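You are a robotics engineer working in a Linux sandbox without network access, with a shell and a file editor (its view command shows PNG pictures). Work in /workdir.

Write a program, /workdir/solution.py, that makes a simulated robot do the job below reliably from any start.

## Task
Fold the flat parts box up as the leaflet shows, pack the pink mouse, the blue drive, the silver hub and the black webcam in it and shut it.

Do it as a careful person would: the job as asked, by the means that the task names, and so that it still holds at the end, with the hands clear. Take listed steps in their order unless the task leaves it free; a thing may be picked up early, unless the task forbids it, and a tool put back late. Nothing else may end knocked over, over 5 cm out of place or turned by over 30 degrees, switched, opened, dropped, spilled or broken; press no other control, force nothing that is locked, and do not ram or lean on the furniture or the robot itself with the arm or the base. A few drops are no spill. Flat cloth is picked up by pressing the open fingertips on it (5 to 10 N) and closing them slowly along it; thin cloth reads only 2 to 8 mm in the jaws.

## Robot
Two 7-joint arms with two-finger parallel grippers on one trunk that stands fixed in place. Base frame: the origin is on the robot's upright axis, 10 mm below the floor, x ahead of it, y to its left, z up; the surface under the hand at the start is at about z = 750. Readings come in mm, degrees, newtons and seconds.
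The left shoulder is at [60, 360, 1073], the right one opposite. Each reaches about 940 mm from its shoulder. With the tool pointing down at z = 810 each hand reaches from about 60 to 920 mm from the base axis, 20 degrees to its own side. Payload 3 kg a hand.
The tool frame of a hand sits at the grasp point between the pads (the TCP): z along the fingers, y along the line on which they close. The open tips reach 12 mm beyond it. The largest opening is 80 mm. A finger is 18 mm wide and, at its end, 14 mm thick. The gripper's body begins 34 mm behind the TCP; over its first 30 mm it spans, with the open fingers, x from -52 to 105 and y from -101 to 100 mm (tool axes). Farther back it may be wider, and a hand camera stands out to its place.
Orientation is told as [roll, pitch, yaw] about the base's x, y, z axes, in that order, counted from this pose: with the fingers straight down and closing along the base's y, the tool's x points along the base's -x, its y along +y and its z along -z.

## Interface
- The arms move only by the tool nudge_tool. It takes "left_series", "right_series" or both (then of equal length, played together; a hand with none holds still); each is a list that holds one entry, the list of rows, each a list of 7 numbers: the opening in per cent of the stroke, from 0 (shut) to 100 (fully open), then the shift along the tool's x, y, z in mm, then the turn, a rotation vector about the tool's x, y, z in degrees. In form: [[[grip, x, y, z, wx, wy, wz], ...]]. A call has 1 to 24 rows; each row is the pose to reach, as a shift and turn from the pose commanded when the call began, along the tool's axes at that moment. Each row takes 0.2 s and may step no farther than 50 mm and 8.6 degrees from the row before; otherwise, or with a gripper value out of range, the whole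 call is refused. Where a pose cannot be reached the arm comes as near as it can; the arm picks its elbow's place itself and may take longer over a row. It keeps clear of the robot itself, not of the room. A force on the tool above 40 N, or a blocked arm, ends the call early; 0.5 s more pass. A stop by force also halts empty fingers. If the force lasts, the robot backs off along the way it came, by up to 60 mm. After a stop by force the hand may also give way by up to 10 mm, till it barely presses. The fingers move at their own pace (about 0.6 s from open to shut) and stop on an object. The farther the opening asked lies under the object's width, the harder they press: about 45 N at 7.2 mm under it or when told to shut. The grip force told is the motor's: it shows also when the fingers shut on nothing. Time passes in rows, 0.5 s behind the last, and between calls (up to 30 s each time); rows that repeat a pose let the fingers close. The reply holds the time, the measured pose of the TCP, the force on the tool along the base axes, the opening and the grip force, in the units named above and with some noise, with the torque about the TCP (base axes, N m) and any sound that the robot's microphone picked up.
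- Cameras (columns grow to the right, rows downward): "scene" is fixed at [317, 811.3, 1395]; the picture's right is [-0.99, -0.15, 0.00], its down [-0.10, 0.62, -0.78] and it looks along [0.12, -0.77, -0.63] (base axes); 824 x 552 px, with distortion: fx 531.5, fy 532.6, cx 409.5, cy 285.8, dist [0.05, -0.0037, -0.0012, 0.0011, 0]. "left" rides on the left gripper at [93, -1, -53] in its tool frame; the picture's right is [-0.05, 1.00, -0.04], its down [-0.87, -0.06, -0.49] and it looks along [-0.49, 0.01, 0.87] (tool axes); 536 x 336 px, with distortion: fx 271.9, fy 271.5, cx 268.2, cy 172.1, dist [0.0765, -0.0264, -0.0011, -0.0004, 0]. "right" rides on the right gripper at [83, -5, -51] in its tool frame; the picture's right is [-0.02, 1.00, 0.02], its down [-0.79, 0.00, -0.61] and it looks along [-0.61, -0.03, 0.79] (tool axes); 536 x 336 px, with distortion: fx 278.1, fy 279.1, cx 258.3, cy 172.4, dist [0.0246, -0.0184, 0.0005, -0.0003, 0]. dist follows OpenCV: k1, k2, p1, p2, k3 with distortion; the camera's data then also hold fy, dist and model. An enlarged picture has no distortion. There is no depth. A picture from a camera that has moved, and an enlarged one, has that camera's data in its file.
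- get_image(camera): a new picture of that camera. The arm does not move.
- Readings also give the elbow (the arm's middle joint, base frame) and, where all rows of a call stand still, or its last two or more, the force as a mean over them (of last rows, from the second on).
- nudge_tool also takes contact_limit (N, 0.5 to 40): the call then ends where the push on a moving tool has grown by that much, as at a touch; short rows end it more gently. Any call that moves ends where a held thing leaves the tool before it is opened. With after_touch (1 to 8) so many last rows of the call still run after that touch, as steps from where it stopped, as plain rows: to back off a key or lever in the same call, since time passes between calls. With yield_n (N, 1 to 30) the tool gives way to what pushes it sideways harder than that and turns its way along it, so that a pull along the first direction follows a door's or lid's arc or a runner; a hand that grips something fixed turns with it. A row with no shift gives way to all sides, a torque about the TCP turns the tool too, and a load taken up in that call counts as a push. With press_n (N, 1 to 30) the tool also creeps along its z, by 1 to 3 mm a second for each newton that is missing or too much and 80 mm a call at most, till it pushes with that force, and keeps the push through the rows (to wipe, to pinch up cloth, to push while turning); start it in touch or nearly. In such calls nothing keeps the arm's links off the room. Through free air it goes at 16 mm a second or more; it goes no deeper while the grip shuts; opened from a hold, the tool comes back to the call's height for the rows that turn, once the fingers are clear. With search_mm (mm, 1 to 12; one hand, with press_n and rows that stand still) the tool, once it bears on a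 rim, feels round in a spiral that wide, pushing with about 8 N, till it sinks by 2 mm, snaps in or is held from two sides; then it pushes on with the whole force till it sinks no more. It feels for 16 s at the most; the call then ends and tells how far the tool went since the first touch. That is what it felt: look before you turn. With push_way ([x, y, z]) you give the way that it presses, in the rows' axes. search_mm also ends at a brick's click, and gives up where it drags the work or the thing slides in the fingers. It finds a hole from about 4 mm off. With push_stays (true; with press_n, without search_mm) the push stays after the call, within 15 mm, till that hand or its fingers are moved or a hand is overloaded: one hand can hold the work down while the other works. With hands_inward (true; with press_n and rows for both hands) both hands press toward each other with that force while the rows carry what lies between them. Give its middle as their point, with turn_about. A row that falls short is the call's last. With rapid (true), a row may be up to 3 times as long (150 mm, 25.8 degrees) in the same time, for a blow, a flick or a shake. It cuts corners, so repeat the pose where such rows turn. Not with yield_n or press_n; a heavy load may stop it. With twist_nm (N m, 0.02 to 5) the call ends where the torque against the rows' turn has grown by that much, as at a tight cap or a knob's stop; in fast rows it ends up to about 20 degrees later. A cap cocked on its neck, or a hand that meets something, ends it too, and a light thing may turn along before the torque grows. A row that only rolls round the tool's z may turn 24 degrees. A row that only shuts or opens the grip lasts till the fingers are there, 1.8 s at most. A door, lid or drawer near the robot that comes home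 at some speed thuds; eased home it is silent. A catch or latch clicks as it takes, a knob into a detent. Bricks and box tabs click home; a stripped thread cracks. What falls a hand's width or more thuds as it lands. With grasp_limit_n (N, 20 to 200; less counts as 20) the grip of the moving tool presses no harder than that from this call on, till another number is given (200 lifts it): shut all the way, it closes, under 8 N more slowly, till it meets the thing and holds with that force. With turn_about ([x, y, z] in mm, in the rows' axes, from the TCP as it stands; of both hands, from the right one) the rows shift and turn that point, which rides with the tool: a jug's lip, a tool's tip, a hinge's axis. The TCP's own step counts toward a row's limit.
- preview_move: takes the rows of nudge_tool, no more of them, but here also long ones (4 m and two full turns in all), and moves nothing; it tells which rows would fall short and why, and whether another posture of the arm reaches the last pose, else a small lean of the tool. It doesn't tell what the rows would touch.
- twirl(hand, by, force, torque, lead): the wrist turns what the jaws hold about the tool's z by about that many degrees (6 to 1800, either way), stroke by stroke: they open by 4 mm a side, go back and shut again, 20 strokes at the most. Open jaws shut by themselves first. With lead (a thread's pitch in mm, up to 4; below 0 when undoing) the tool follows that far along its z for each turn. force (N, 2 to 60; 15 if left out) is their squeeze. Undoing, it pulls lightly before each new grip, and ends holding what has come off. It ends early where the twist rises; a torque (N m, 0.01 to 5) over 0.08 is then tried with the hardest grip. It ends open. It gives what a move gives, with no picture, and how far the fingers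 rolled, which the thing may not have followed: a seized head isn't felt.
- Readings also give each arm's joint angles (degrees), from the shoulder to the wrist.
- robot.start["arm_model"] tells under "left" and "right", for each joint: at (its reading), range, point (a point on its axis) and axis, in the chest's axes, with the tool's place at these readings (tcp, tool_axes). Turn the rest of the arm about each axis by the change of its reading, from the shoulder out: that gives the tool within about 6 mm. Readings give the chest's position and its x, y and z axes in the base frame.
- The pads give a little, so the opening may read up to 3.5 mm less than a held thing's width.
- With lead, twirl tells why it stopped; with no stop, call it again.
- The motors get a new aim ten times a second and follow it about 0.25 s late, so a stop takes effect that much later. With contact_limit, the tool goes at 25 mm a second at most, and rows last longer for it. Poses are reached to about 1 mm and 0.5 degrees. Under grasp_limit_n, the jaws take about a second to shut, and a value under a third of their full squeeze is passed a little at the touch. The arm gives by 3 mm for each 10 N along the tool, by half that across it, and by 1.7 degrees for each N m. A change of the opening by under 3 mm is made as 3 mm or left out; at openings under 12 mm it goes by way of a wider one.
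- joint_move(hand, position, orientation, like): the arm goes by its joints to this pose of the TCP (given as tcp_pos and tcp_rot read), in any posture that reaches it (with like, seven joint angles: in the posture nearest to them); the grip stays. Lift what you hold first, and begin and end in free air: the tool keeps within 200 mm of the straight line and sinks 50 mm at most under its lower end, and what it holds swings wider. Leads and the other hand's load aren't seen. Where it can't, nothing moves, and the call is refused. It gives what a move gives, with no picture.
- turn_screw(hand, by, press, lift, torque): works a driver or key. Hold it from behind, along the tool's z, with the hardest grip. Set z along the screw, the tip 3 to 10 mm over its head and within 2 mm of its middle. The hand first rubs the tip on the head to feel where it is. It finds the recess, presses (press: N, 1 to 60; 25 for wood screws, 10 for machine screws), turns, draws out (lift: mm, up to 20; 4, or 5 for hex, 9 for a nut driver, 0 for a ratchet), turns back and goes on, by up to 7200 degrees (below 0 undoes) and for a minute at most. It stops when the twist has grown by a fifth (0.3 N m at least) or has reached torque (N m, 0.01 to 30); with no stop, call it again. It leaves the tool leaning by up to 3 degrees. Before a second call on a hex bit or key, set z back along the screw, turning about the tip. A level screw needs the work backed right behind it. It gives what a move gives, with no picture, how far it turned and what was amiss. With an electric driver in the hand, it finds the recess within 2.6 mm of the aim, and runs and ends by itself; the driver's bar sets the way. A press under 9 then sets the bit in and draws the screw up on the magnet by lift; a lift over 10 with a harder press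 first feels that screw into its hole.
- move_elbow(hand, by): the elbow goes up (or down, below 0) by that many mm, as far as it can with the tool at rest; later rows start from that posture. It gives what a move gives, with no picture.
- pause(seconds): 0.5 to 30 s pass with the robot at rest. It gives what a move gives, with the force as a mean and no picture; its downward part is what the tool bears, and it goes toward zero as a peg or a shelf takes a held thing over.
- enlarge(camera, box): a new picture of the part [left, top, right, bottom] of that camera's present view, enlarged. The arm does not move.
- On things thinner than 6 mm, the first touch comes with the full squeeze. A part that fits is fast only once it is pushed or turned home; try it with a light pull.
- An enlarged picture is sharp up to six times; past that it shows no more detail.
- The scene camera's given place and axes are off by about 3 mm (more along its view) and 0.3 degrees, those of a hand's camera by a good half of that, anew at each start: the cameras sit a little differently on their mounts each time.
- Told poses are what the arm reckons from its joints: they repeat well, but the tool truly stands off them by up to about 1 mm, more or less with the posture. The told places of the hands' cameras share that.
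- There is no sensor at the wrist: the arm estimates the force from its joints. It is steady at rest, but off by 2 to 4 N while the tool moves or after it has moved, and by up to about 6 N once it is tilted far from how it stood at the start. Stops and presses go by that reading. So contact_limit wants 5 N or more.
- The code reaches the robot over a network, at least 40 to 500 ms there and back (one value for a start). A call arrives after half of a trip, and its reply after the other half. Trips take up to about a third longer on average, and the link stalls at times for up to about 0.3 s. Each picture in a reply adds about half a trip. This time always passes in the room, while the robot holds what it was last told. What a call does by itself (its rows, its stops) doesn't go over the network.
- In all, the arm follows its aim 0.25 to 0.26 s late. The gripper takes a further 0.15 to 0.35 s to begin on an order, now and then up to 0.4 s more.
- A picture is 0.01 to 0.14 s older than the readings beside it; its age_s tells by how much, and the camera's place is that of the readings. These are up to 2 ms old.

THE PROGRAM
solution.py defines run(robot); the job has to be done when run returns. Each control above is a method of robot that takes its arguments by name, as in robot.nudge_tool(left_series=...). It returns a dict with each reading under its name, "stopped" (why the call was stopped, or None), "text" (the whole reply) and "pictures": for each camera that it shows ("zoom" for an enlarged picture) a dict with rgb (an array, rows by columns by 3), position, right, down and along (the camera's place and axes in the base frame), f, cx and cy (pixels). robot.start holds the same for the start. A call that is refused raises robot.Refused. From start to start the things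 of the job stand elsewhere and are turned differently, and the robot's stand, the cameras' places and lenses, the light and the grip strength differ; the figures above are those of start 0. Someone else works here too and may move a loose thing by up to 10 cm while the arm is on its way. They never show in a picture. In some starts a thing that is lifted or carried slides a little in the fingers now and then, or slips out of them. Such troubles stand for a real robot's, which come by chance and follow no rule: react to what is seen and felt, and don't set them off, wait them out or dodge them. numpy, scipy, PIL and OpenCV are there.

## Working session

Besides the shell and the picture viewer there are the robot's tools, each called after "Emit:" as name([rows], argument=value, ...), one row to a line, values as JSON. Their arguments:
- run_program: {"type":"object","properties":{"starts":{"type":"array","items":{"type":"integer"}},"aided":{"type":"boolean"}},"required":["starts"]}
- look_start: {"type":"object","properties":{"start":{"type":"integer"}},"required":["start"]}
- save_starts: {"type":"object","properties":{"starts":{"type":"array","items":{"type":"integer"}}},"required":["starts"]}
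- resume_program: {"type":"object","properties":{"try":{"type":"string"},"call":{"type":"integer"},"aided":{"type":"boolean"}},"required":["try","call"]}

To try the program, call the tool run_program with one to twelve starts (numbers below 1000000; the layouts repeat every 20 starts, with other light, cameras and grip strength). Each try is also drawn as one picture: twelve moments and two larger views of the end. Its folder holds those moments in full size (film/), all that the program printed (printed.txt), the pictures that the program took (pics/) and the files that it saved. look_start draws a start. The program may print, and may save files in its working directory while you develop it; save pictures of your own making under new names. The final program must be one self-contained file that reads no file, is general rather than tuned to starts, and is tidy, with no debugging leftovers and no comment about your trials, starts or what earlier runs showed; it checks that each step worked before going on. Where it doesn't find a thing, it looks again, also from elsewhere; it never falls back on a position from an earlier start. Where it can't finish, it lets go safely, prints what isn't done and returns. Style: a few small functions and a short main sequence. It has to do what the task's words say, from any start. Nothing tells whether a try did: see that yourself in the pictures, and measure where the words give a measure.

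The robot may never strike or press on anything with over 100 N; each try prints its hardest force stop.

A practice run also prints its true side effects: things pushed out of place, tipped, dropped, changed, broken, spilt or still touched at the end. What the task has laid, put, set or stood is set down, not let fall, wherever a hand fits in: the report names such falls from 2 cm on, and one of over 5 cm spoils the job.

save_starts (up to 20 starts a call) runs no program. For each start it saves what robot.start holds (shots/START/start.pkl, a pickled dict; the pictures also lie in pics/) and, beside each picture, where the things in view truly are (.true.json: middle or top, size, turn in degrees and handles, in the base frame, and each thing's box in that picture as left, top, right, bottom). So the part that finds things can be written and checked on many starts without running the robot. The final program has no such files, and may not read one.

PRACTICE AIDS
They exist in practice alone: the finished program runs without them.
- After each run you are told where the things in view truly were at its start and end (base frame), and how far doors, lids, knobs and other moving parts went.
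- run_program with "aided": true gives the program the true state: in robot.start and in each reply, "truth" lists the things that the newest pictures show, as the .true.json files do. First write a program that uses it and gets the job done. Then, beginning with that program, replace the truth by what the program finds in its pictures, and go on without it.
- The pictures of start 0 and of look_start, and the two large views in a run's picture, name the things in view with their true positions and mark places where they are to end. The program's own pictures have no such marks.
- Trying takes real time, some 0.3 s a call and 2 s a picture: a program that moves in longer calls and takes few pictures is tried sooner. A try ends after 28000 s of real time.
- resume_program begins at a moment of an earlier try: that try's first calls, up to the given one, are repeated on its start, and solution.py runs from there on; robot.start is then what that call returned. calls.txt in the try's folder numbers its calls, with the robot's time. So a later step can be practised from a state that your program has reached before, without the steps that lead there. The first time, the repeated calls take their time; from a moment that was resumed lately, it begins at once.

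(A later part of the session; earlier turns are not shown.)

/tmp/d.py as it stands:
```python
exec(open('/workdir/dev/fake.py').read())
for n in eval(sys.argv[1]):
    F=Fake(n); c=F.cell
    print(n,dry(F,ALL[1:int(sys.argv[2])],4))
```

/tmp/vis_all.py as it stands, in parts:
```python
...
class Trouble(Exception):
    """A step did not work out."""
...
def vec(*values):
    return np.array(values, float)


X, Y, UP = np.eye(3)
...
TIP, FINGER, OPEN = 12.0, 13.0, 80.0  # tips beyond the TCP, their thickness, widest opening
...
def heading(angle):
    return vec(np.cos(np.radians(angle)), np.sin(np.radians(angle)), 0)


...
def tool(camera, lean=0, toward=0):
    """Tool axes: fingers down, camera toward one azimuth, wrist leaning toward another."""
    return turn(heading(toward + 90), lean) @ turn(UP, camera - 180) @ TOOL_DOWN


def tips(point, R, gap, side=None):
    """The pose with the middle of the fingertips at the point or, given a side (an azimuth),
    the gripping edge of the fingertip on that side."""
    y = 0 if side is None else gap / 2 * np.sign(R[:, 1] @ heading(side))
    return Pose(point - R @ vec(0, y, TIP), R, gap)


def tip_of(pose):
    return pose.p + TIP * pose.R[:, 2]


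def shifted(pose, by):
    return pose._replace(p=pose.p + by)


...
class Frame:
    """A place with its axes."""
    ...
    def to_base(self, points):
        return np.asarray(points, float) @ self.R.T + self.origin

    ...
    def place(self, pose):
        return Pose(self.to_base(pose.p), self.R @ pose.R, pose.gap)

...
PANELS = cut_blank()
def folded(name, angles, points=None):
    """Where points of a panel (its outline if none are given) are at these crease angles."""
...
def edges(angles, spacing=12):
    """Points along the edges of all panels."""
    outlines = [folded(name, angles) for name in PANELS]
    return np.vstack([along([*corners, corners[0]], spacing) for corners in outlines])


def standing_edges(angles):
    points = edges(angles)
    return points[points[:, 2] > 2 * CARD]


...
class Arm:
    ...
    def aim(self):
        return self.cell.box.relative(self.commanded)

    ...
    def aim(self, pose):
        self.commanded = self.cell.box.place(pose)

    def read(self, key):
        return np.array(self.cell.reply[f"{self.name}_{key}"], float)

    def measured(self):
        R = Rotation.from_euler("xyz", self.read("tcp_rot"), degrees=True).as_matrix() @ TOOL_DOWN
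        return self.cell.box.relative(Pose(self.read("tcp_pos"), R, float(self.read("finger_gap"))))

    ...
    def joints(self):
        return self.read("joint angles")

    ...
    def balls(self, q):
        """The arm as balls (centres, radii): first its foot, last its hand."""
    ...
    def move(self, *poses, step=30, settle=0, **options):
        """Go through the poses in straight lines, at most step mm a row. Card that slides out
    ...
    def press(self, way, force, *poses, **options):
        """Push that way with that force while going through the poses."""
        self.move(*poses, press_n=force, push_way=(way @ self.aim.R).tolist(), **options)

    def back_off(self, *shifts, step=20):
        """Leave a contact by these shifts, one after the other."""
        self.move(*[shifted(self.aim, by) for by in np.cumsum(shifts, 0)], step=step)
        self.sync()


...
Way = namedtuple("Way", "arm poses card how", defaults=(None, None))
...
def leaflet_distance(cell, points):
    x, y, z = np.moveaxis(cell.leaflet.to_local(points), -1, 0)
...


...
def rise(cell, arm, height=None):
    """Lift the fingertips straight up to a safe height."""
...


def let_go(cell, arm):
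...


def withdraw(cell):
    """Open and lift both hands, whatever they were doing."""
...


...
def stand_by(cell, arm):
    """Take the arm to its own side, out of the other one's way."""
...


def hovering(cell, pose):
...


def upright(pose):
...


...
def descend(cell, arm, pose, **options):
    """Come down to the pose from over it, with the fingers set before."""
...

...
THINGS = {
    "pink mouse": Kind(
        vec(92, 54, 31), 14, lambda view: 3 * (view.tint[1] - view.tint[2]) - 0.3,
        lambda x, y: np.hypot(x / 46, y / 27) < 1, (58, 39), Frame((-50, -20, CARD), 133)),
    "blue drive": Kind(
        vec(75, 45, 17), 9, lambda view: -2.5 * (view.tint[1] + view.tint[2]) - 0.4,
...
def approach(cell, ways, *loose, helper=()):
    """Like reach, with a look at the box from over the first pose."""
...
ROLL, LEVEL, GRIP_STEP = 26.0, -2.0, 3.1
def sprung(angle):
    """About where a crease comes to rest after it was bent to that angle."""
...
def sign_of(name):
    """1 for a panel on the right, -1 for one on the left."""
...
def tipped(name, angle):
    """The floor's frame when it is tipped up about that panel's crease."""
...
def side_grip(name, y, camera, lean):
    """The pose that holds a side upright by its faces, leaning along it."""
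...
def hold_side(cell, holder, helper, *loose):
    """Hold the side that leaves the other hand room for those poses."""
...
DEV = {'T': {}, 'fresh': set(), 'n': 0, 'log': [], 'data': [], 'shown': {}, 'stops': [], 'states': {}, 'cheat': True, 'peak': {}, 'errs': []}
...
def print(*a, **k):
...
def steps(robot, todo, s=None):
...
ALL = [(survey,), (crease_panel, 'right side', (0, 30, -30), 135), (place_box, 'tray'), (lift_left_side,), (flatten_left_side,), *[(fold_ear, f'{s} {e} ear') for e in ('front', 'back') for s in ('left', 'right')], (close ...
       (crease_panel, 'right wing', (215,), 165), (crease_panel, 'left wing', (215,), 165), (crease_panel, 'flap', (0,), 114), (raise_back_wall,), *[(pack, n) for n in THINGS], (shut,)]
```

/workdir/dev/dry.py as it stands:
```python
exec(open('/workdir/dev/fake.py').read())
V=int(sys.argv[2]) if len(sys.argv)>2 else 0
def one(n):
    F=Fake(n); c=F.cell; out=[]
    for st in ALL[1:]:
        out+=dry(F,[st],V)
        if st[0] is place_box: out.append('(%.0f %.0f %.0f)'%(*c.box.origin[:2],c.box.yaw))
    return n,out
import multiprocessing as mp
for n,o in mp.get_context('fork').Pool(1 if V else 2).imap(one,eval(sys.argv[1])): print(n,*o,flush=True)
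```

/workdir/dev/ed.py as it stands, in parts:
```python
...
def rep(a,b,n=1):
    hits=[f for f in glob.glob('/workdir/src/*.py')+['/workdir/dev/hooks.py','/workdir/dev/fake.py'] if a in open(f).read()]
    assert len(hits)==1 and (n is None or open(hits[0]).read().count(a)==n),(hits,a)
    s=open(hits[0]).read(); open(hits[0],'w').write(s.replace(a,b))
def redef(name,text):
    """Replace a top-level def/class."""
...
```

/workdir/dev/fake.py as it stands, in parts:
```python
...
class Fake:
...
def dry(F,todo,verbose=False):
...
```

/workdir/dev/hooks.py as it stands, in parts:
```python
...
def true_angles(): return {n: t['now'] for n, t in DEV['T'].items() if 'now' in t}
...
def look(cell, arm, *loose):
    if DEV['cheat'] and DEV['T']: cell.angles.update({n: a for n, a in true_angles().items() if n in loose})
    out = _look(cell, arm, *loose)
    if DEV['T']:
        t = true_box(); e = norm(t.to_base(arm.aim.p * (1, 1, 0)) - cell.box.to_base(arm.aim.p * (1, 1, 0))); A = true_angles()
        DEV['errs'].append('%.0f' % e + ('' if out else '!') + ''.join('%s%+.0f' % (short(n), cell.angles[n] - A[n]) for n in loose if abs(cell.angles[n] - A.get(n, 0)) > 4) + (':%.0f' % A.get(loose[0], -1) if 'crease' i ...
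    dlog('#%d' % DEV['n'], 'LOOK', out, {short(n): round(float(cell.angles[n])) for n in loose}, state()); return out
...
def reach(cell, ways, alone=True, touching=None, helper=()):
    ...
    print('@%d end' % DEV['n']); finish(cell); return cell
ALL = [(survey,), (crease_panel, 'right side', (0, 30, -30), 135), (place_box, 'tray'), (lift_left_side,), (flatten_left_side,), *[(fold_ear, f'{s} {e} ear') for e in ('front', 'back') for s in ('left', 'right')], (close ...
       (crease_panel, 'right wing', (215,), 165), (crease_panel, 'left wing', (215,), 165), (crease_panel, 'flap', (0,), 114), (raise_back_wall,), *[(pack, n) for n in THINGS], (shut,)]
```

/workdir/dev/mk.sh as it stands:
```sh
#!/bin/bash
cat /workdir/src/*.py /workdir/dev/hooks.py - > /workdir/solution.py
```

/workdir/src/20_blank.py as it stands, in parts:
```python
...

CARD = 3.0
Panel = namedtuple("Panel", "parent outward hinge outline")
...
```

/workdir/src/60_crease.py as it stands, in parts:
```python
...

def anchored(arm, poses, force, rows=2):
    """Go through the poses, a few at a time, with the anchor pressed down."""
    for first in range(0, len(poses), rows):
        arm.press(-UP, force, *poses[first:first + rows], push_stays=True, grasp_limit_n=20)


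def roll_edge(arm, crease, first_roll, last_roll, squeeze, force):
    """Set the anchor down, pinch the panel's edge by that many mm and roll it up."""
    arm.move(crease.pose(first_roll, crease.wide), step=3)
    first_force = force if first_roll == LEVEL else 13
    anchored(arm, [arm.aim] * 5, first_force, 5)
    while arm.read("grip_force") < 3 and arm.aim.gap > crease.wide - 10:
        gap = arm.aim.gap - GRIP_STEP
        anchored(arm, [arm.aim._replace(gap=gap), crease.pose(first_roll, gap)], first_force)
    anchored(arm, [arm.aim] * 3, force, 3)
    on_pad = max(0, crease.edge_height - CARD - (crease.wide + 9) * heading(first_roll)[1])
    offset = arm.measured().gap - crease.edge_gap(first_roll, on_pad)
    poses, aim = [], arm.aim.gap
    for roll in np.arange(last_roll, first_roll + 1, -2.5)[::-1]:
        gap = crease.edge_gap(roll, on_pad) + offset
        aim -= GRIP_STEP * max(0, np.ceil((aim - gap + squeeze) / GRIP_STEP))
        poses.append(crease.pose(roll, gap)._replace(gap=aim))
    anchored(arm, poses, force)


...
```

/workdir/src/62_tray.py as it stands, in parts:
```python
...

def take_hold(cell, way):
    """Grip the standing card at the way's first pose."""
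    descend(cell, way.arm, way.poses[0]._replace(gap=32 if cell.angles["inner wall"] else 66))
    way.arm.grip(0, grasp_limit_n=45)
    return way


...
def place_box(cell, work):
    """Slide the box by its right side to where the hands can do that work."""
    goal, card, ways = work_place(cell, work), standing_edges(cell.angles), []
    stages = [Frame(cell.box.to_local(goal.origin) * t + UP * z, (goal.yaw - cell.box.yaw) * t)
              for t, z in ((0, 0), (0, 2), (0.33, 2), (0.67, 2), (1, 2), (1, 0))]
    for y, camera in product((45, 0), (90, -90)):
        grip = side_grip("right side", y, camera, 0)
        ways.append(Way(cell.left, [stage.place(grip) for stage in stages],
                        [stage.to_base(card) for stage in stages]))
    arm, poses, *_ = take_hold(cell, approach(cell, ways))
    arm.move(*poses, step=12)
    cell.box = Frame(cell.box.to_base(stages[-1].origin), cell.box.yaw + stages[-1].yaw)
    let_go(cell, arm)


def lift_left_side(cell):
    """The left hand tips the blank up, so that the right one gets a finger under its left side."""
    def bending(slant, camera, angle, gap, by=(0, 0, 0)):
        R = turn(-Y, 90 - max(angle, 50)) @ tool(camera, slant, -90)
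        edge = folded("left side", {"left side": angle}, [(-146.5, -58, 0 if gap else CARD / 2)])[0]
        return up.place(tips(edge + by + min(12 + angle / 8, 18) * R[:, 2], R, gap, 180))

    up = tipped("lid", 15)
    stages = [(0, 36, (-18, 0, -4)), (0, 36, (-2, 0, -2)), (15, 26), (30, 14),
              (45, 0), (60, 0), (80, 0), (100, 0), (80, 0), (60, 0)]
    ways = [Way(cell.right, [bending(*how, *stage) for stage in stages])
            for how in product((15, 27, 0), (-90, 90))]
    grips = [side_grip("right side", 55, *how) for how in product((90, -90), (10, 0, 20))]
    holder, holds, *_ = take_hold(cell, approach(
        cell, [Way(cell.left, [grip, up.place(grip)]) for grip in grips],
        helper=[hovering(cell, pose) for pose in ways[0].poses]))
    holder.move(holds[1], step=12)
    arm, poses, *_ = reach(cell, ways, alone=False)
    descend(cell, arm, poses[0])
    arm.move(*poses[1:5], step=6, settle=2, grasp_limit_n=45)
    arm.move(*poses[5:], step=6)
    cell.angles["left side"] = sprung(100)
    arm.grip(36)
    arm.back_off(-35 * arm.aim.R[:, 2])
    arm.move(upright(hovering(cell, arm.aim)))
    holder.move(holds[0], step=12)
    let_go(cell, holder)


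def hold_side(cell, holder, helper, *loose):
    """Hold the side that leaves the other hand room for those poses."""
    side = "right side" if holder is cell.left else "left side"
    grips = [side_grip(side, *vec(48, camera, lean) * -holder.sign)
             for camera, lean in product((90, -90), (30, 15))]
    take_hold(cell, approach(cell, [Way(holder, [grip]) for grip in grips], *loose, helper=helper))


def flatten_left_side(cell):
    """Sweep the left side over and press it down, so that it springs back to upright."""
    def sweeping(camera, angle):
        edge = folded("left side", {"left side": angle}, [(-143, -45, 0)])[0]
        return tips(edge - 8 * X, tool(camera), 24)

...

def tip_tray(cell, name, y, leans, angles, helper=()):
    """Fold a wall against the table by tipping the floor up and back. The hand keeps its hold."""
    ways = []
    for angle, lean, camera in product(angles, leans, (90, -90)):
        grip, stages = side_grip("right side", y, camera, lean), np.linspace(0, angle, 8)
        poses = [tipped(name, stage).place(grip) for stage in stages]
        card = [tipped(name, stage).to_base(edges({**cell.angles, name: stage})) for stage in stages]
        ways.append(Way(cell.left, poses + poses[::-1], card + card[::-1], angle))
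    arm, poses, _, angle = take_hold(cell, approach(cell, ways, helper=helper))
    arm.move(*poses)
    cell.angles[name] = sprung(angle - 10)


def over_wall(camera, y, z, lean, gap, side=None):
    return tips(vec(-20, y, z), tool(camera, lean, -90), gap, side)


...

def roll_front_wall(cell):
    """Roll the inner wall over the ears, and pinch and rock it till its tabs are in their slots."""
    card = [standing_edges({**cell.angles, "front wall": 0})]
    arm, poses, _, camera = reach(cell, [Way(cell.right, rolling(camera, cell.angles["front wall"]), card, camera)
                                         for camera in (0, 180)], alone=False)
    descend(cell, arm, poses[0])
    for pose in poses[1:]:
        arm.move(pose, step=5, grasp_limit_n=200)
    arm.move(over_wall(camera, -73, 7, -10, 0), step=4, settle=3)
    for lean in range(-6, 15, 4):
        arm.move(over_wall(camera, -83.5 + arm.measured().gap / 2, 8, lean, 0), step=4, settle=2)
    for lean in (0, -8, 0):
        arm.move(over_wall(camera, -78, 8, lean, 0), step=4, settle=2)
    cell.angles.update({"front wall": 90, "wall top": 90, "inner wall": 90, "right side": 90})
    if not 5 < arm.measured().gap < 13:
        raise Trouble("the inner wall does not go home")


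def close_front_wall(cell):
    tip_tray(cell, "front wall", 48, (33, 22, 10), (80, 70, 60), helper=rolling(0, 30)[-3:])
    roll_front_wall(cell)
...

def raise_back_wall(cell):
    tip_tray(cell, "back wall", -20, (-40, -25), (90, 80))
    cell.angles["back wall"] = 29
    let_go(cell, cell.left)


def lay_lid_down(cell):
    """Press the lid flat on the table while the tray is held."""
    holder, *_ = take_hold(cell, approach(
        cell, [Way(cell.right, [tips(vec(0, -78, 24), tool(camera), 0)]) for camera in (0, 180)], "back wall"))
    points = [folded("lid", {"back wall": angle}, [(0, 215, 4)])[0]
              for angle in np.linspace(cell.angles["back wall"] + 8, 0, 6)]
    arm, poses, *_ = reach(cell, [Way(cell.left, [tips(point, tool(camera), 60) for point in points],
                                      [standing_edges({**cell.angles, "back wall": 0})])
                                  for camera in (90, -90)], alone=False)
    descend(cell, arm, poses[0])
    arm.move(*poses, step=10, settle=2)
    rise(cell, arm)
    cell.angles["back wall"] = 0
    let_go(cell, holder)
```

```bash
cd /workdir && export OMP_NUM_THREADS=1 && cat > /tmp/e.py <<'E'
exec(open('/workdir/dev/ed.py').read())
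redef('take_hold','''
def take_hold(cell, way, name):
    """Grip the side or wall at the way's first pose. The hand rises with the edge of a side that
    its fingers bring upright."""
    grip, (cos, sin, _) = way.poses[0], heading(min(cell.angles[name], 90))
    descend(cell, way.arm, shifted(grip, WALL * (sin - 1) * UP)._replace(gap=min(32 + 2 * WALL * cos, OPEN)))
    way.arm.move(grip._replace(gap=8), grip, step=3, settle=2, grasp_limit_n=45)
    return way
''')
rep('''    way.arm.move(grip._replace(gap=8), grip, step=3, settle=2, grasp_limit_n=45)
''','''    way.arm.move(*poses, grip, settle=1, grasp_limit_n=45)
''')
rep('''    grip, (cos, sin, _) = way.poses[0], heading(min(cell.angles[name], 90))
    descend(cell, way.arm, shifted(grip, WALL * (sin - 1) * UP)._replace(gap=min(32 + 2 * WALL * cos, OPEN)))
''','''    grip, angles = way.poses[0], np.arange(min(cell.angles[name], 88), 90, 5)
    poses = [shifted(grip, WALL * (sin - 1) * UP)._replace(gap=2 * WALL * cos + 6)
             for cos, sin, _ in map(heading, angles)]
    descend(cell, way.arm, poses[0]._replace(gap=min(poses[0].gap + 26, OPEN)))
''')
rep("CARD = 3.0","CARD, WALL = 3.0, 45.0  # its thickness, and the height of the box's walls")
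rep("take_hold(cell, approach(cell, ways))",'take_hold(cell, approach(cell, ways), "right side")')
rep("helper=[hovering(cell, pose) for pose in ways[0].poses]))",'helper=[hovering(cell, pose) for pose in ways[0].poses]), "right side")')
rep("*loose, helper=helper))","*loose, helper=helper), side)")
redef('flatten_left_side','''
def flatten_side(cell, name):
    """Sweep the side over and press it down, so that it springs back to upright."""
    def sweeping(camera, lean, angle):
        edge = folded(name, {name: angle}, [(143 * sign, 45 * sign, 0)])[0]
        return tips(edge + 8 * sign * X, tool(camera, lean, 180), 24)

    sign = sign_of(name)
    holder, arm = cell.arms if sign < 0 else cell.arms[::-1]
    ways = [Way(arm, [sweeping(*how, angle) for angle in range(30, 141, 10)])
            for how in product((180, 0), (0,))]
    hold_side(cell, holder, ways[0].poses[::3], name)
    poses, way = reach(cell, ways, alone=False).poses, vec(-0.37 * sign, 0, -0.93)
    descend(cell, arm, poses[0])
    arm.move(*poses, step=8)
    for _ in range(6):
        arm.press(way, 29, settle=9)
        if tip_of(arm.measured())[2] < 19.5:
            break
        arm.move(shifted(arm.aim, -6 * way), step=4)
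    arm.back_off(-20 * way, -35 * way)
    cell.angles.update({ear: -35 for ear in PANELS if PANELS[ear].parent == name}, **{name: 90})
    withdraw(cell)
''')
rep("def sweeping(camera, lean, angle):","def sweeping(camera, angle):")
rep("tool(camera, lean, 180), 24)","tool(camera), 24)")
rep('''[sweeping(*how, angle) for angle in range(30, 141, 10)])
            for how in product((180, 0), (0,))]''','''[sweeping(camera, angle) for angle in range(30, 141, 10)]) for camera in (180, 0)]''')
redef('tip_tray','''
def tip_tray(cell, name, y, leans, angles):
    """Fold a wall against the table by tipping the floor up and back."""
    ways = []
    for angle, lean, camera in product(angles, leans, (90, -90)):
        grip, stages = side_grip("right side", y, camera, lean), np.linspace(0, angle, 8)
        poses = [tipped(name, stage).place(grip) for stage in stages]
        card = [tipped(name, stage).to_base(edges({**cell.angles, name: stage})) for stage in stages]
        ways.append(Way(cell.left, poses + poses[::-1], card + card[::-1], angle))
    arm, poses, _, angle = take_hold(cell, approach(cell, ways), "right side")
    arm.move(*poses)
    cell.angles[name] = min(sprung(angle - 10), 30)
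    let_go(cell, arm)


def raise_front_wall(cell):
    tip_tray(cell, "front wall", 10, (25, 12), (80, 70, 60))
''')
redef('over_wall','''
def over_wall(x, camera, y, z, lean, gap, side=None):
    return tips(vec(x, y, z), tool(camera, lean, -90), gap, side)
''')
redef('rolling','''
def rolling(x, camera, rest):
    """Poses that push the front wall up with the back of one finger, bend the inner wall over
    the ears with it, and bring both fingers down astride the double wall."""
    def pushing(wall, top, lean=25, gap=44):
        R, angles = tool(camera, lean, -90), {"front wall": wall, "wall top": top}
        edge, face = folded("inner wall", angles, [(x, -175, 0), (x, -165, 0)])
        return tips(edge + 10 * R[:, 2] if wall < 65 else face, R, gap + 2 * FINGER, 90)._replace(gap=gap)

    pushes = [pushing(*stage) for stage in (
        (rest, 0, 15, 16), (max(rest, 48), 0, 22, 30), (62, 2), (75, 4), (88, 10), (90, 35), (90, 60))]
    astride = [over_wall(x, camera, *stage) for stage in (
        (-89, 33, 25, 40, -90), (-85, 30, 15, 37, -90), (-84, 27, 0, 34, -90), (-68.5, 16, 0, 31),
        (-70, 7, -10, 28))]
    return [shifted(pushes[0], -14 * Y), *pushes, *astride]
''')
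redef('roll_front_wall','''
def roll_front_wall(cell):
    """Roll the inner wall over the ears, and pinch and rock it till its tabs are in their slots."""
    hold_side(cell, cell.left, rolling(-20, 180, 30)[-3:], "front wall")
    card = [standing_edges({**cell.angles, "front wall": 0})]
    arm, poses, _, how = reach(cell, [Way(cell.right, rolling(*how, cell.angles["front wall"]), card, how)
                                      for how in product((12, -20), (180, 0))], alone=False)
    descend(cell, arm, poses[0])
    for pose in poses[1:]:
        arm.move(pose, step=5, grasp_limit_n=200)
    arm.move(over_wall(*how, -73, 7, -10, 0), step=4, settle=3)
    for lean in range(-6, 15, 4):
        arm.move(over_wall(*how, -83.5 + arm.measured().gap / 2, 8, lean, 0), step=4, settle=2)
    for lean in (0, -8, 0):
        arm.move(over_wall(*how, -78, 8, lean, 0), step=4, settle=2)
    if not 5 < arm.measured().gap < 13:
        raise Trouble("the inner wall does not go home")
    cell.angles.update({"front wall": 90, "wall top": 90, "inner wall": 90})
    withdraw(cell)
''')
redef('close_front_wall','''
def press_front_wall(cell):
    arm, (top,), *_ = approach(cell, [Way(cell.right, [tips(vec(0, -77, 50), tool(camera), OPEN)])
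                                      for camera in (-90, 90)])
    descend(cell, arm, top)
    arm.move(shifted(top, -3 * UP), step=3)
    arm.press(-UP, 25, settle=12)
    rise(cell, arm)
''')
redef('raise_back_wall','''
def raise_back_wall(cell):
    tip_tray(cell, "back wall", -20, (-40, -25), (90, 80))
''')
rep('''for camera in (0, 180)], "back wall"))''','''for camera in (0, 180)], "back wall"), "front wall")''')
rep('''    first_force = force if first_roll == LEVEL else 13
''','''    first_force, touch = (force, 11) if first_roll == LEVEL else (13, 3)
''')
rep('''arm.read("grip_force") < 3 and arm.aim.gap > crease.wide - 10''','''arm.read("grip_force") < touch and arm.aim.gap > crease.wide - 7 - touch''')
rep('''def anchored(''','''def draw_off_leaflet(cell):
    """Slide the flat blank under two fingertips till a hand fits between it and the leaflet."""
    lacking = 15 - leaflet_distance(cell, cell.box.to_base((212, 0, 46)))
    if lacking > 0:
        arm, (near,), *_ = reach(cell, [Way(cell.left, [tips(vec(0, 50, 3), tool(180), OPEN)])])
        descend(cell, arm, near)
        arm.press(-UP, 10, settle=6)
        arm.press(-UP, 10, shifted(near, -1.3 * lacking * X), step=3)
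        cell.box = Frame(cell.box.to_base(-1.3 * lacking * X), cell.box.yaw)
        rise(cell, arm)


def anchored(''')
s=open('/workdir/dev/hooks.py').read()
s=s[:s.index('ALL = ')]+'''ALL = [(survey,), (draw_off_leaflet,), (crease_panel, 'right side', (0, 30, -30), 135), (place_box, 'tray'), (lift_left_side,), (flatten_side, 'left side'), (flatten_side, 'right side'),
       *[(fold_ear, f'{s} {e} ear') for e in ('front', 'back') for s in ('left', 'right')], (raise_front_wall,), (roll_front_wall,), (press_front_wall,), (place_box, 'lid'), (raise_back_wall,), (lay_lid_down,),
       (crease_panel, 'right wing', (215,), 165), (crease_panel, 'left wing', (215,), 165), (crease_panel, 'flap', (0,), 114), (raise_back_wall,), *[(pack, n) for n in THINGS], (shut,)]
'''
s=s.replace("cell.angles.update({n: a for n, a in true_angles().items() if n in loose})","cell.angles.update({n: a for n, a in true_angles().items() if n in loose or n == 'back wall'})")
open('/workdir/dev/hooks.py','w').write(s)
rep("'fls':{","'fs:rs':{'right side':90,'right front ear':-35,'right back ear':-35},'fs:ls':{")
rep("'cfw':","'rfw':")
E
python3 /tmp/e.py;  python3 dev/dry.py "[4,9,18,12,1,15]"
```

```text
4 (647 223 -18) lls/lift_le-31 rfw/roll_fr!room (620 136 -12)
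9 (447 268 9) rfw/roll_fr!room (434 281 -7)
18 (461 316 13) rfw/roll_fr!room (461 269 -3) p:bd/rise-15
12 (438 306 11) rfw/roll_fr!room (398 346 -7)
1 (528 153 -3) rfw/roll_fr!room (535 153 -13)
15 (556 213 -2) rfw/roll_fr!room (549 153 -4)
```

```bash
cd /workdir && export OMP_NUM_THREADS=1 && python3 /tmp/d.py "[1]" 13; cat > /tmp/d2.py <<'E'
exec(open('/workdir/dev/fake.py').read())
F=Fake(4); c=F.cell
dry(F,ALL[1:4])
_n=F.nudge_tool
def nt(**k):
    r=_n(**k); (A,ra),(B,rb)=c.left.balls(c.left.joints()),c.right.balls(c.right.joints()); D=cdist(A[0],B[0])-ra[:,None]-rb
    print(list(k)[0][0],F.worst[0].round(),np.unravel_index(D.argmin(),D.shape),D.min().round(),c.right.joints()); return r
F.nudge_tool=nt
dry(F,ALL[4:5]); print(DEV['log'])
E
python3 /tmp/d2.py
```

```text
rfw/roll_fr!room
  why r j6@5:43 rm@14:186 ot@14:-22 cd@14:15 | j6@10:46 rm@14:186 ot@14:-22 cd@14:15 | j6@5:42 rm@14:186 ot@14:-22 cd@14:15 dq17 th38
  why r j6@5:43 rm@14:144 ot@14:-22 cd@14:7 | j7@5:20 rm@14:144 ot@14:-22 cd@14:7 | j6@5:42 rm@14:144 ot@14:-22 cd@14:7 dq17 th38
  why r j6@5:39 rm@14:208 ot@14:-8 cd@14:7 | j4@0:41 rm@14:208 ot@14:-8 cd@14:7 | j4@0:38 rm@14:208 ot@14:-8 cd@14:7 dq17 th32
  why r j6@5:39 rm@14:169 ot@14:-8 cd@14:15 | j7@5:16 rm@14:169 ot@14:-8 cd@14:15 | j4@0:38 rm@14:169 ot@14:-8 cd@14:15 dq17 th32
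1 ['rfw/roll_fr!room']Traceback (most recent call last):
  File "/tmp/d2.py", line 9, in <module>
    dry(F,ALL[4:5]); print(DEV['log'])
    ~~~^^^^^^^^^^^^
  File "<string>", line 35, in dry
  File "/tmp/vis_all.py", line 1083, in lift_left_side
    holder, holds, *_ = take_hold(cell, approach(
                        ~~~~~~~~~^^^^^^^^^^^^^^^^
        cell, [Way(cell.left, [grip, up.place(grip)]) for grip in grips],
        ^^^^^^^^^^^^^^^^^^^^^^^^^^^^^^^^^^^^^^^^^^^^^^^^^^^^^^^^^^^^^^^^^
        helper=[hovering(cell, pose) for pose in ways[0].poses]), "right side")
        ^^^^^^^^^^^^^^^^^^^^^^^^^^^^^^^^^^^^^^^^^^^^^^^^^^^^^^^^^^^^^^^^^^^^^^^
  File "/tmp/vis_all.py", line 1024, in take_hold
    descend(cell, way.arm, poses[0]._replace(gap=min(poses[0].gap + 26, OPEN)))
    ~~~~~~~^^^^^^^^^^^^^^^^^^^^^^^^^^^^^^^^^^^^^^^^^^^^^^^^^^^^^^^^^^^^^^^^^^^^
  File "/tmp/vis_all.py", line 531, in descend
    arm.move(hovering(cell, pose))
    ~~~~~~~~^^^^^^^^^^^^^^^^^^^^^^
  File "/tmp/vis_all.py", line 327, in move
    self.cell.reply = self.robot.nudge_tool(**{f"{self.name}_series": [rows.tolist()]}, **options)
                      ~~~~~~~~~~~~~~~~~~~~~^^^^^^^^^^^^^^^^^^^^^^^^^^^^^^^^^^^^^^^^^^^^^^^^^^^^^^^
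  File "/tmp/d2.py", line 7, in nt
    print(list(k)[0][0],F.worst[0].round(),np.unravel_index(D.argmin(),D.shape),D.min().round(),c.right.joints()); return r
                        ^^^^^^^^^^^^^^^^
AttributeError: 'int' object has no attribute 'round'
```

```bash
cd /workdir && export OMP_NUM_THREADS=1 && cat > /tmp/e.py <<'E'
exec(open('/workdir/dev/ed.py').read())
rep(''', (-68.5, 16, 0, 31),
        (-70, 7, -10, 28))]''',''', (-68.5, 16, 0, 31))]''')
rep('''    for pose in poses[1:]:
        arm.move(pose, step=5, grasp_limit_n=200)
''','''    for pose in poses[1:]:
        arm.move(pose, step=5, grasp_limit_n=200)
    let_go(cell, cell.left)
    stand_by(cell, cell.left)
    arm.move(over_wall(*how, -70, 7, -10, 28), step=5)
''')
rep("rolling(-20, 180, 30)[-3:]","rolling(12, 180, 30)[-3:]")
E
python3 /tmp/e.py; sed -i 's/F.worst\[0\].round()/round(F.worst[0])/' /tmp/d2.py; python3 /tmp/d2.py;  python3 /tmp/d.py "[1]" 13
```

```text
l 99 (np.int64(3), np.int64(4)) 481.0 [-22.8 -20.7  -0.  146.9   0.   53.8 -22.8]
l 99 (np.int64(3), np.int64(4)) 481.0 [-22.8 -20.7  -0.  146.9   0.   53.8 -22.8]
l 78 (np.int64(3), np.int64(4)) 481.0 [-22.8 -20.7  -0.  146.9   0.   53.8 -22.8]
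l 63 (np.int64(3), np.int64(4)) 481.0 [-22.8 -20.7  -0.  146.9   0.   53.8 -22.8]
l 63 (np.int64(3), np.int64(4)) 481.0 [-22.8 -20.7  -0.  146.9   0.   53.8 -22.8]
l 63 (np.int64(3), np.int64(4)) 481.0 [-22.8 -20.7  -0.  146.9   0.   53.8 -22.8]
r 36 (np.int64(7), np.int64(18)) 58.0 [ 84.1  47.3 -30.2  93.7 -27.   36.8   2.6]
r 36 (np.int64(7), np.int64(18)) 58.0 [ 84.1  47.3 -30.2  93.7 -27.   36.8   2.6]
r 36 (np.int64(7), np.int64(18)) 94.0 [ 83.4  51.7 -29.7  92.3 -26.7  34.4   4.5]
r 36 (np.int64(7), np.int64(18)) 118.0 [ 83.   54.8 -29.4  91.  -26.6  33.    5.7]
r 36 (np.int64(7), np.int64(18)) 97.0 [ 80.7  53.9 -29.1  88.9 -26.   34.3   2.6]
r 31 (np.int64(7), np.int64(18)) 76.0 [ 72.6  51.5 -21.3  86.3 -18.8  37.4  -5.4]
r 31 (np.int64(7), np.int64(18)) 76.0 [ 72.6  51.5 -21.3  86.3 -18.8  37.4  -5.4]
r 22 (np.int64(7), np.int64(18)) 44.0 [ 74.6  47.2 -21.6  88.9 -19.3  39.6  -5. ]
r 19 (np.int64(10), np.int64(18)) 41.0 [ 54.7  47.5  -2.9  78.5   2.7  54.1 -28.2]
l -31 (np.int64(10), np.int64(18)) -9.0 [ 54.7  47.5  -2.9  78.5   2.7  54.1 -28.2]
l -31 (np.int64(10), np.int64(18)) -9.0 [ 54.7  47.5  -2.9  78.5   2.7  54.1 -28.2]
l -31 (np.int64(10), np.int64(18)) 29.0 [ 54.7  47.5  -2.9  78.5   2.7  54.1 -28.2]
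['   way 0 of 6', '   way 0 of 6']
1 []
```

```bash
cd /workdir && export OMP_NUM_THREADS=1 && cat > /tmp/e.py <<'E'
exec(open('/workdir/dev/ed.py').read())
rep('''    arm.back_off(-35 * arm.aim.R[:, 2])
    arm.move(upright(hovering(cell, arm.aim)))
''','''    arm.back_off(-35 * arm.aim.R[:, 2], 40 * UP)
    stand_by(cell, arm)
''')
E
python3 /tmp/e.py; python3 dev/dry.py "[4,12]";  dev/mk.sh <<'E'
def run(robot): steps(robot, ALL)
E
```

```text
4 (647 223 -18) lls/lift_le-11 (620 136 -12)
12 (438 306 11) (398 346 -7)
```

Emit:
run_program(starts=[9,4,1], aided=true)

```text
start 9: the program ran to its end; ended at 920 s after 488 calls; force stops 4, the hardest at 54 N; side effects: none; picture: runs/098_start9/film.png
truly, at the start (base frame, mm): flat parts box middle [434.0, 261.0, 733.0], turned 21.0 degrees; pink mouse middle [483.0, -56.0, 747.0], turned 158.0 degrees; flat parts box inside top [434.0, 263.0, 734.0], turned 21.0 degrees; blue drive middle [576.0, -207.0, 739.0], turned -40.0 degrees; silver hub middle [363.0, -105.0, 740.0], turned 102.0 degrees; black webcam middle [345.0, 20.0, 745.0], turned 89.0 degrees; flat parts box right side middle [550.0, 306.0, 733.0], turned to 0.0 degrees (shut 90.0, open 0.0); flat parts box right front ear middle [588.0, 206.0, 733.0], turned to -0.0 degrees (shut 90.0, open 0.0); flat parts box right back ear middle [513.0, 402.0, 733.0], turned to 0.0 degrees (shut 90.0, open 0.0); flat parts box front wall middle [471.0, 164.0, 733.0], turned to -0.0 degrees (shut 90.0, open 0.0); flat parts box back wall middle [397.0, 359.0, 733.0], turned to -0.0 degrees (shut 90.0, open 0.0); flat parts box wall top middle [481.0, 140.0, 733.0], turned to -0.0 degrees (shut 90.0, open 0.0); flat parts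 box inner wall middle [490.0, 116.0, 733.0], turned to 0.0 degrees (shut 90.0, open 0.0); flat parts box left side middle [318.0, 217.0, 733.0], turned to 0.0 degrees (shut 90.0, open 0.0); box leaflet middle [775.0, 163.0, 864.0], turned -82.0 degrees; flat parts box right lid wing middle [468.0, 495.0, 733.0], turned to 0.0 degrees (shut 90.0, open 0.0)
truly, at the end (base frame, mm): flat parts box middle [433.0, 316.0, 733.0], turned -8.0 degrees; pink mouse middle [483.0, -56.0, 747.0], turned 158.0 degrees; flat parts box inside top [434.0, 318.0, 734.0], turned -8.0 degrees; blue drive middle [576.0, -207.0, 739.0], turned -40.0 degrees; silver hub middle [363.0, -105.0, 740.0], turned 102.0 degrees; black webcam middle [345.0, 20.0, 745.0], turned 89.0 degrees; flat parts box left lid wing middle [348.0, 534.0, 758.0], turned to 1.2 degrees (shut 90.0, open 0.0); flat parts box lid middle [460.0, 516.0, 757.0], turned to -0.7 degrees (shut 90.0, open 0.0); flat parts box lid flap middle [473.0, 607.0, 775.0], turned to 1.0 degrees (shut 90.0, open 0.0); flat parts box left back ear middle [369.0, 406.0, 755.0], turned to 85.9 degrees (shut 90.0, open 0.0); flat parts box back wall middle [447.0, 419.0, 737.0], turned to 11.8 degrees (shut 90.0, open 0.0); flat parts box right lid wing middle [556.0, 502.0, 774.0], turned to 92.9 degrees (shut 90.0, open 0.0); flat parts box left side middle [333.0, 330.0, 755.0], turned to 90.3 degrees (shut 90.0, open 0.0); flat parts box right back ear middle [519.0, 384.0, 755.0], turned to 90.1 degrees (shut 90.0, open 0.0); flat parts box right side middle [534.0, 303.0, 755.0], turned to 90.3 degrees (shut 90.0, open 0.0); flat parts box wall top middle [423.0, 239.0, 778.0], turned to 87.9 degrees (shut 90.0, open 0.0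)
truly, parts that move: flat parts box right side turns from 90 (shut) to 0 (open) degrees: 0 at the start, 0 to 162.9 on the way, 90.3 at the end; flat parts box right front ear turns from 90 (shut) to 0 (open) degrees: -0 at the start, -78.8 to 139.7 on the way, 89.6 at the end; flat parts box right back ear turns from 90 (shut) to 0 (open) degrees: 0 at the start, -78.8 to 172 on the way, 90.1 at the end; flat parts box front wall turns from 90 (shut) to 0 (open) degrees: -0 at the start, -0.3 to 90.7 on the way, 89.4 at the end; flat parts box back wall turns from 90 (shut) to 0 (open) degrees: -0 at the start, -1.5 to 81.5 on the way, 11.8 at the end; flat parts box wall top turns from 90 (shut) to 0 (open) degrees: -0 at the start, -0 to 98.4 on the way, 87.9 at the end; flat parts box inner wall turns from 90 (shut) to 0 (open) degrees: 0 at the start, 0 to 108.8 on the way, 91.2 at the end; flat parts box left side turns from 90 (shut) to 0 (open) degrees: 0 at the start, 0 to 159.4 on the way, 90.3 at the end
@0 survey  
@27 draw_off_lea  
@27 crease_panel rs rs=71 e1:0,1:14,1:32,1:71 
@105 place_box t e2 
@115 lift_left_si ls=46 e1 
@136 flatten_side ls lbe=-34 lfe=-33 ls=93 e1 
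@159 flatten_side rs ls=90 rbe=-40 rfe=-40 rs=95 e1 
@183 fold_ear lfe lfe=90 ls=83 rs=90 e1 
@203 fold_ear rfe rfe=87 e2 
@223 fold_ear lbe lbe=87 ls=90 e5 
@242 fold_ear rbe rbe=92 rs=85 e2 
@263 raise_front_ fw=31 rs=90 e4 
@275 roll_front_w fw=90 iw=100 rfe=90 wt=79 e2 
@315 press_front_ iw=90 wt=89 e1 
@324 place_box l e1 
@336 raise_back_w bw=29 e1 
@347 lay_lid_down bw=2 l=-3 e2 
@364 crease_panel rw bw=11 rw=93 e2:1,2:20,2:42,2:93 
@445 crease_panel lw e3:1,2:1,2:1,0:1 #454 roll_edge 48 N  R #465 roll_edge 46 N  R #476 roll_edge 42 N  R #487 roll_edge 54 N  R FAIL the left arm stopped in row 1 (left hand): the force on the tool passe
@488 end

start 4: the program ran to its end; ended at 855 s after 532 calls; force stops 0; side effects: none; picture: runs/098_start4/film.png
truly, at the start (base frame, mm): flat parts box middle [688.0, 201.0, 740.0], turned -8.0 degrees; pink mouse middle [567.0, -206.0, 755.0], turned 26.0 degrees; flat parts box inside top [688.0, 202.0, 742.0], turned -8.0 degrees; blue drive middle [813.0, -132.0, 747.0], turned 157.0 degrees; silver hub middle [558.0, -101.0, 748.0], turned -19.0 degrees; black webcam middle [678.0, -19.0, 751.0], turned -13.0 degrees; flat parts box left side middle [565.0, 218.0, 740.0], turned to 0.0 degrees (shut 90.0, open 0.0); flat parts box left back ear middle [580.0, 321.0, 740.0], turned to 0.0 degrees (shut 90.0, open 0.0); flat parts box left front ear middle [550.0, 113.0, 740.0], turned to -0.0 degrees (shut 90.0, open 0.0); flat parts box back wall middle [703.0, 304.0, 740.0], turned to -0.0 degrees (shut 90.0, open 0.0); flat parts box left lid wing middle [604.0, 421.0, 740.0], turned to 0.0 degrees (shut 90.0, open 0.0); flat parts box front wall middle [673.0, 97.0, 740.0], turned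 to -0.0 degrees (shut 90.0, open 0.0); flat parts box wall top middle [669.0, 72.0, 740.0], turned to -0.0 degrees (shut 90.0, open 0.0); flat parts box lid middle [717.0, 402.0, 740.0], turned to 0.0 degrees (shut 90.0, open 0.0); flat parts box inner wall middle [666.0, 47.0, 740.0], turned to 0.0 degrees (shut 90.0, open 0.0); flat parts box right side middle [811.0, 183.0, 740.0], turned to 0.0 degrees (shut 90.0, open 0.0)
truly, at the end (base frame, mm): flat parts box middle [621.0, 146.0, 740.0], turned -13.0 degrees; pink mouse middle [567.0, -206.0, 755.0], turned 26.0 degrees; flat parts box inside top [621.0, 147.0, 742.0], turned -13.0 degrees; blue drive middle [813.0, -132.0, 747.0], turned 157.0 degrees; silver hub middle [558.0, -101.0, 748.0], turned -19.0 degrees; black webcam middle [678.0, -19.0, 751.0], turned -13.0 degrees; flat parts box left lid wing middle [571.0, 363.0, 782.0], turned to 91.0 degrees (shut 90.0, open 0.0); flat parts box lid middle [665.0, 342.0, 764.0], turned to -1.1 degrees (shut 90.0, open 0.0); flat parts box lid flap middle [686.0, 432.0, 782.0], turned to 0.9 degrees (shut 90.0, open 0.0); flat parts box back wall middle [644.0, 247.0, 745.0], turned to 12.0 degrees (shut 90.0, open 0.0); flat parts box right lid wing middle [760.0, 320.0, 782.0], turned to 90.1 degrees (shut 90.0, open 0.0); flat parts box right back ear middle [712.0, 206.0, 762.0], turned to 88.8 degrees (shut 90.0, open 0.0); flat parts box right side middle [720.0, 123.0, 763.0], turned to 90.4 degrees (shut 90.0, open 0.0); flat parts box wall top middle [604.0, 69.0, 785.0], turned to 87.9 degrees (shut 90.0, open 0.0); flat parts box inner wall middle [604.0, 73.0, 763.0], turned to 91.2 degrees (shut 90.0, open 0.0)
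truly, parts that move: flat parts box left side turns from 90 (shut) to 0 (open) degrees: 0 at the start, 0 to 159.6 on the way, 90 at the end; flat parts box left back ear turns from 90 (shut) to 0 (open) degrees: 0 at the start, -69.7 to 138.9 on the way, 86.2 at the end; flat parts box left front ear turns from 90 (shut) to 0 (open) degrees: -0 at the start, -65.6 to 170 on the way, 89.6 at the end; flat parts box back wall turns from 90 (shut) to 0 (open) degrees: -0 at the start, -1.6 to 82.4 on the way, 12 at the end; flat parts box left lid wing turns from 90 (shut) to 0 (open) degrees: 0 at the start, 0 to 160 on the way, 91 at the end; flat parts box front wall turns from 90 (shut) to 0 (open) degrees: -0 at the start, -1.1 to 90.8 on the way, 89.4 at the end; flat parts box wall top turns from 90 (shut) to 0 (open) degrees: -0 at the start, -0 to 98.1 on the way, 87.9 at the end; flat parts box lid turns from 90 (shut) to 0 (open) degrees: 0 at the start, -3.2 to 11.4 on the way, -1.1 at the end
@0 survey  
@25 draw_off_lea  
@34 crease_panel rs rs=66 e1:0,1:15,1:31,1:66 
@116 place_box t e1 
@126 lift_left_si ls=46 e1 
@148 flatten_side ls lbe=-35 lfe=-33 ls=93 e1 
@171 flatten_side rs rbe=-37 rfe=-37 rs=93 e2 
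@195 fold_ear lfe lfe=89 ls=81 rs=90 e1 
@215 fold_ear rfe rfe=87 e3 
@235 fold_ear lbe lbe=87 ls=90 e7 
@254 fold_ear rbe rbe=90 rs=85 e1 
@275 raise_front_ fw=30 rs=90 e5 
@287 roll_front_w fw=90 iw=100 rfe=90 wt=79 e1 
@327 press_front_ iw=90 wt=89 e2 
@336 place_box l e2 
@348 raise_back_w bw=28 e2 
@359 lay_lid_down bw=3 e2 
@376 crease_panel rw bw=11 rw=90 e3:1,2:20,2:31,2:90 
@455 crease_panel lw lw=91 e2:1,1:20,2:43,3:91 
@532 crease_panel f  R(no hand finds room) R(no hand finds room) R(no hand finds room) R(no hand finds room) FAIL no hand finds room
@532 end

start 1: the program ran to its end; ended at 916 s after 558 calls; force stops 2, the hardest at 50 N; side effects: none; picture: runs/098_start1/film.png
truly, at the start (base frame, mm): flat parts box middle [618.0, 72.0, 736.0], turned 11.0 degrees; pink mouse middle [644.0, -190.0, 749.0], turned 68.0 degrees; flat parts box inside top [618.0, 73.0, 738.0], turned 11.0 degrees; blue drive middle [450.0, -144.0, 744.0], turned -64.0 degrees; silver hub middle [668.0, -310.0, 744.0], turned -136.0 degrees; black webcam middle [473.0, -292.0, 747.0], turned -49.0 degrees; flat parts box left side middle [496.0, 48.0, 736.0], turned to 0.0 degrees (shut 90.0, open 0.0); flat parts box left back ear middle [477.0, 150.0, 736.0], turned to 0.0 degrees (shut 90.0, open 0.0); flat parts box left front ear middle [517.0, -57.0, 736.0], turned to -0.0 degrees (shut 90.0, open 0.0); flat parts box back wall middle [598.0, 174.0, 736.0], turned to -0.0 degrees (shut 90.0, open 0.0); flat parts box left lid wing middle [467.0, 252.0, 736.0], turned to 0.0 degrees (shut 90.0, open 0.0); flat parts box front wall middle [638.0, -31.0, 736.0], turned to -0.0 degrees (shut 90.0, open 0.0); flat parts box wall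 top middle [643.0, -56.0, 736.0], turned to -0.0 degrees (shut 90.0, open 0.0); flat parts box lid middle [579.0, 271.0, 736.0], turned to 0.0 degrees (shut 90.0, open 0.0); flat parts box inner wall middle [648.0, -81.0, 736.0], turned to 0.0 degrees (shut 90.0, open 0.0); flat parts box right side middle [740.0, 95.0, 736.0], turned to 0.0 degrees (shut 90.0, open 0.0)
truly, at the end (base frame, mm): pink mouse middle [644.0, -190.0, 749.0], turned 68.0 degrees; blue drive middle [450.0, -144.0, 744.0], turned -64.0 degrees; silver hub middle [668.0, -310.0, 744.0], turned -136.0 degrees; black webcam middle [473.0, -292.0, 747.0], turned -49.0 degrees; flat parts box left lid wing middle [478.0, 367.0, 777.0], turned to 94.1 degrees (shut 90.0, open 0.0); flat parts box lid middle [572.0, 348.0, 759.0], turned to -1.0 degrees (shut 90.0, open 0.0); flat parts box lid flap middle [591.0, 439.0, 777.0], turned to 1.1 degrees (shut 90.0, open 0.0); flat parts box right lid wing middle [667.0, 328.0, 777.0], turned to 92.2 degrees (shut 90.0, open 0.0); flat parts box wall top middle [515.0, 74.0, 781.0], turned to 87.8 degrees (shut 90.0, open 0.0); flat parts box inner wall middle [516.0, 78.0, 759.0], turned to 91.2 degrees (shut 90.0, open 0.0)
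truly, parts that move: flat parts box left side turns from 90 (shut) to 0 (open) degrees: 0 at the start, 0 to 159 on the way, 90.2 at the end; flat parts box left back ear turns from 90 (shut) to 0 (open) degrees: 0 at the start, -67.7 to 134.4 on the way, 85.7 at the end; flat parts box left front ear turns from 90 (shut) to 0 (open) degrees: -0 at the start, -63.9 to 167.8 on the way, 89.6 at the end; flat parts box back wall turns from 90 (shut) to 0 (open) degrees: -0 at the start, -1.6 to 81.5 on the way, 11.6 at the end; flat parts box left lid wing turns from 90 (shut) to 0 (open) degrees: 0 at the start, 0 to 161.1 on the way, 94.1 at the end; flat parts box front wall turns from 90 (shut) to 0 (open) degrees: -0 at the start, -0.5 to 90.7 on the way, 89.4 at the end; flat parts box wall top turns from 90 (shut) to 0 (open) degrees: -0 at the start, -0 to 98 on the way, 87.8 at the end; flat parts box lid turns from 90 (shut) to 0 (open) degrees: 0 at the start, -2.7 to 11.3 on the way, -1 at the end
@0 survey  
@28 draw_off_lea  
@37 crease_panel rs rs=68 e1:0,1:14,1:31,1:68 
@118 place_box t e0 
@128 lift_left_si ls=46 e2 
@149 flatten_side ls lbe=-32 lfe=-31 ls=92 e2 
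@172 flatten_side rs rbe=-38 rfe=-38 rs=94 e1 
@196 fold_ear lfe lfe=88 ls=79 rs=90 e2 
@216 fold_ear rfe rfe=87 e1 
@236 fold_ear lbe lbe=86 ls=90 e10 
@255 fold_ear rbe rbe=90 rs=86 e1 
@276 raise_front_ fw=30 rs=90 e6 
@288 roll_front_w fw=90 iw=99 rfe=90 wt=80 e1 
@328 press_front_ iw=90 wt=89 e1 
@337 place_box l e1 
@349 raise_back_w bw=28 e2 
@360 lay_lid_down bw=2 l=-2 e3 
@377 crease_panel rw bw=10 rw=92 e4:1,3:20,2:38,2:92 
@458 crease_panel lw lw=94 e1:0,1:1,2:1,1:18,2:41,3:94 #468 roll_edge 50 N  R #479 roll_edge 44 N  R 
@558 crease_panel f  R(no hand finds room) R(no hand finds room) R(no hand finds room) R(no hand finds room) FAIL no hand finds room
@558 end
```

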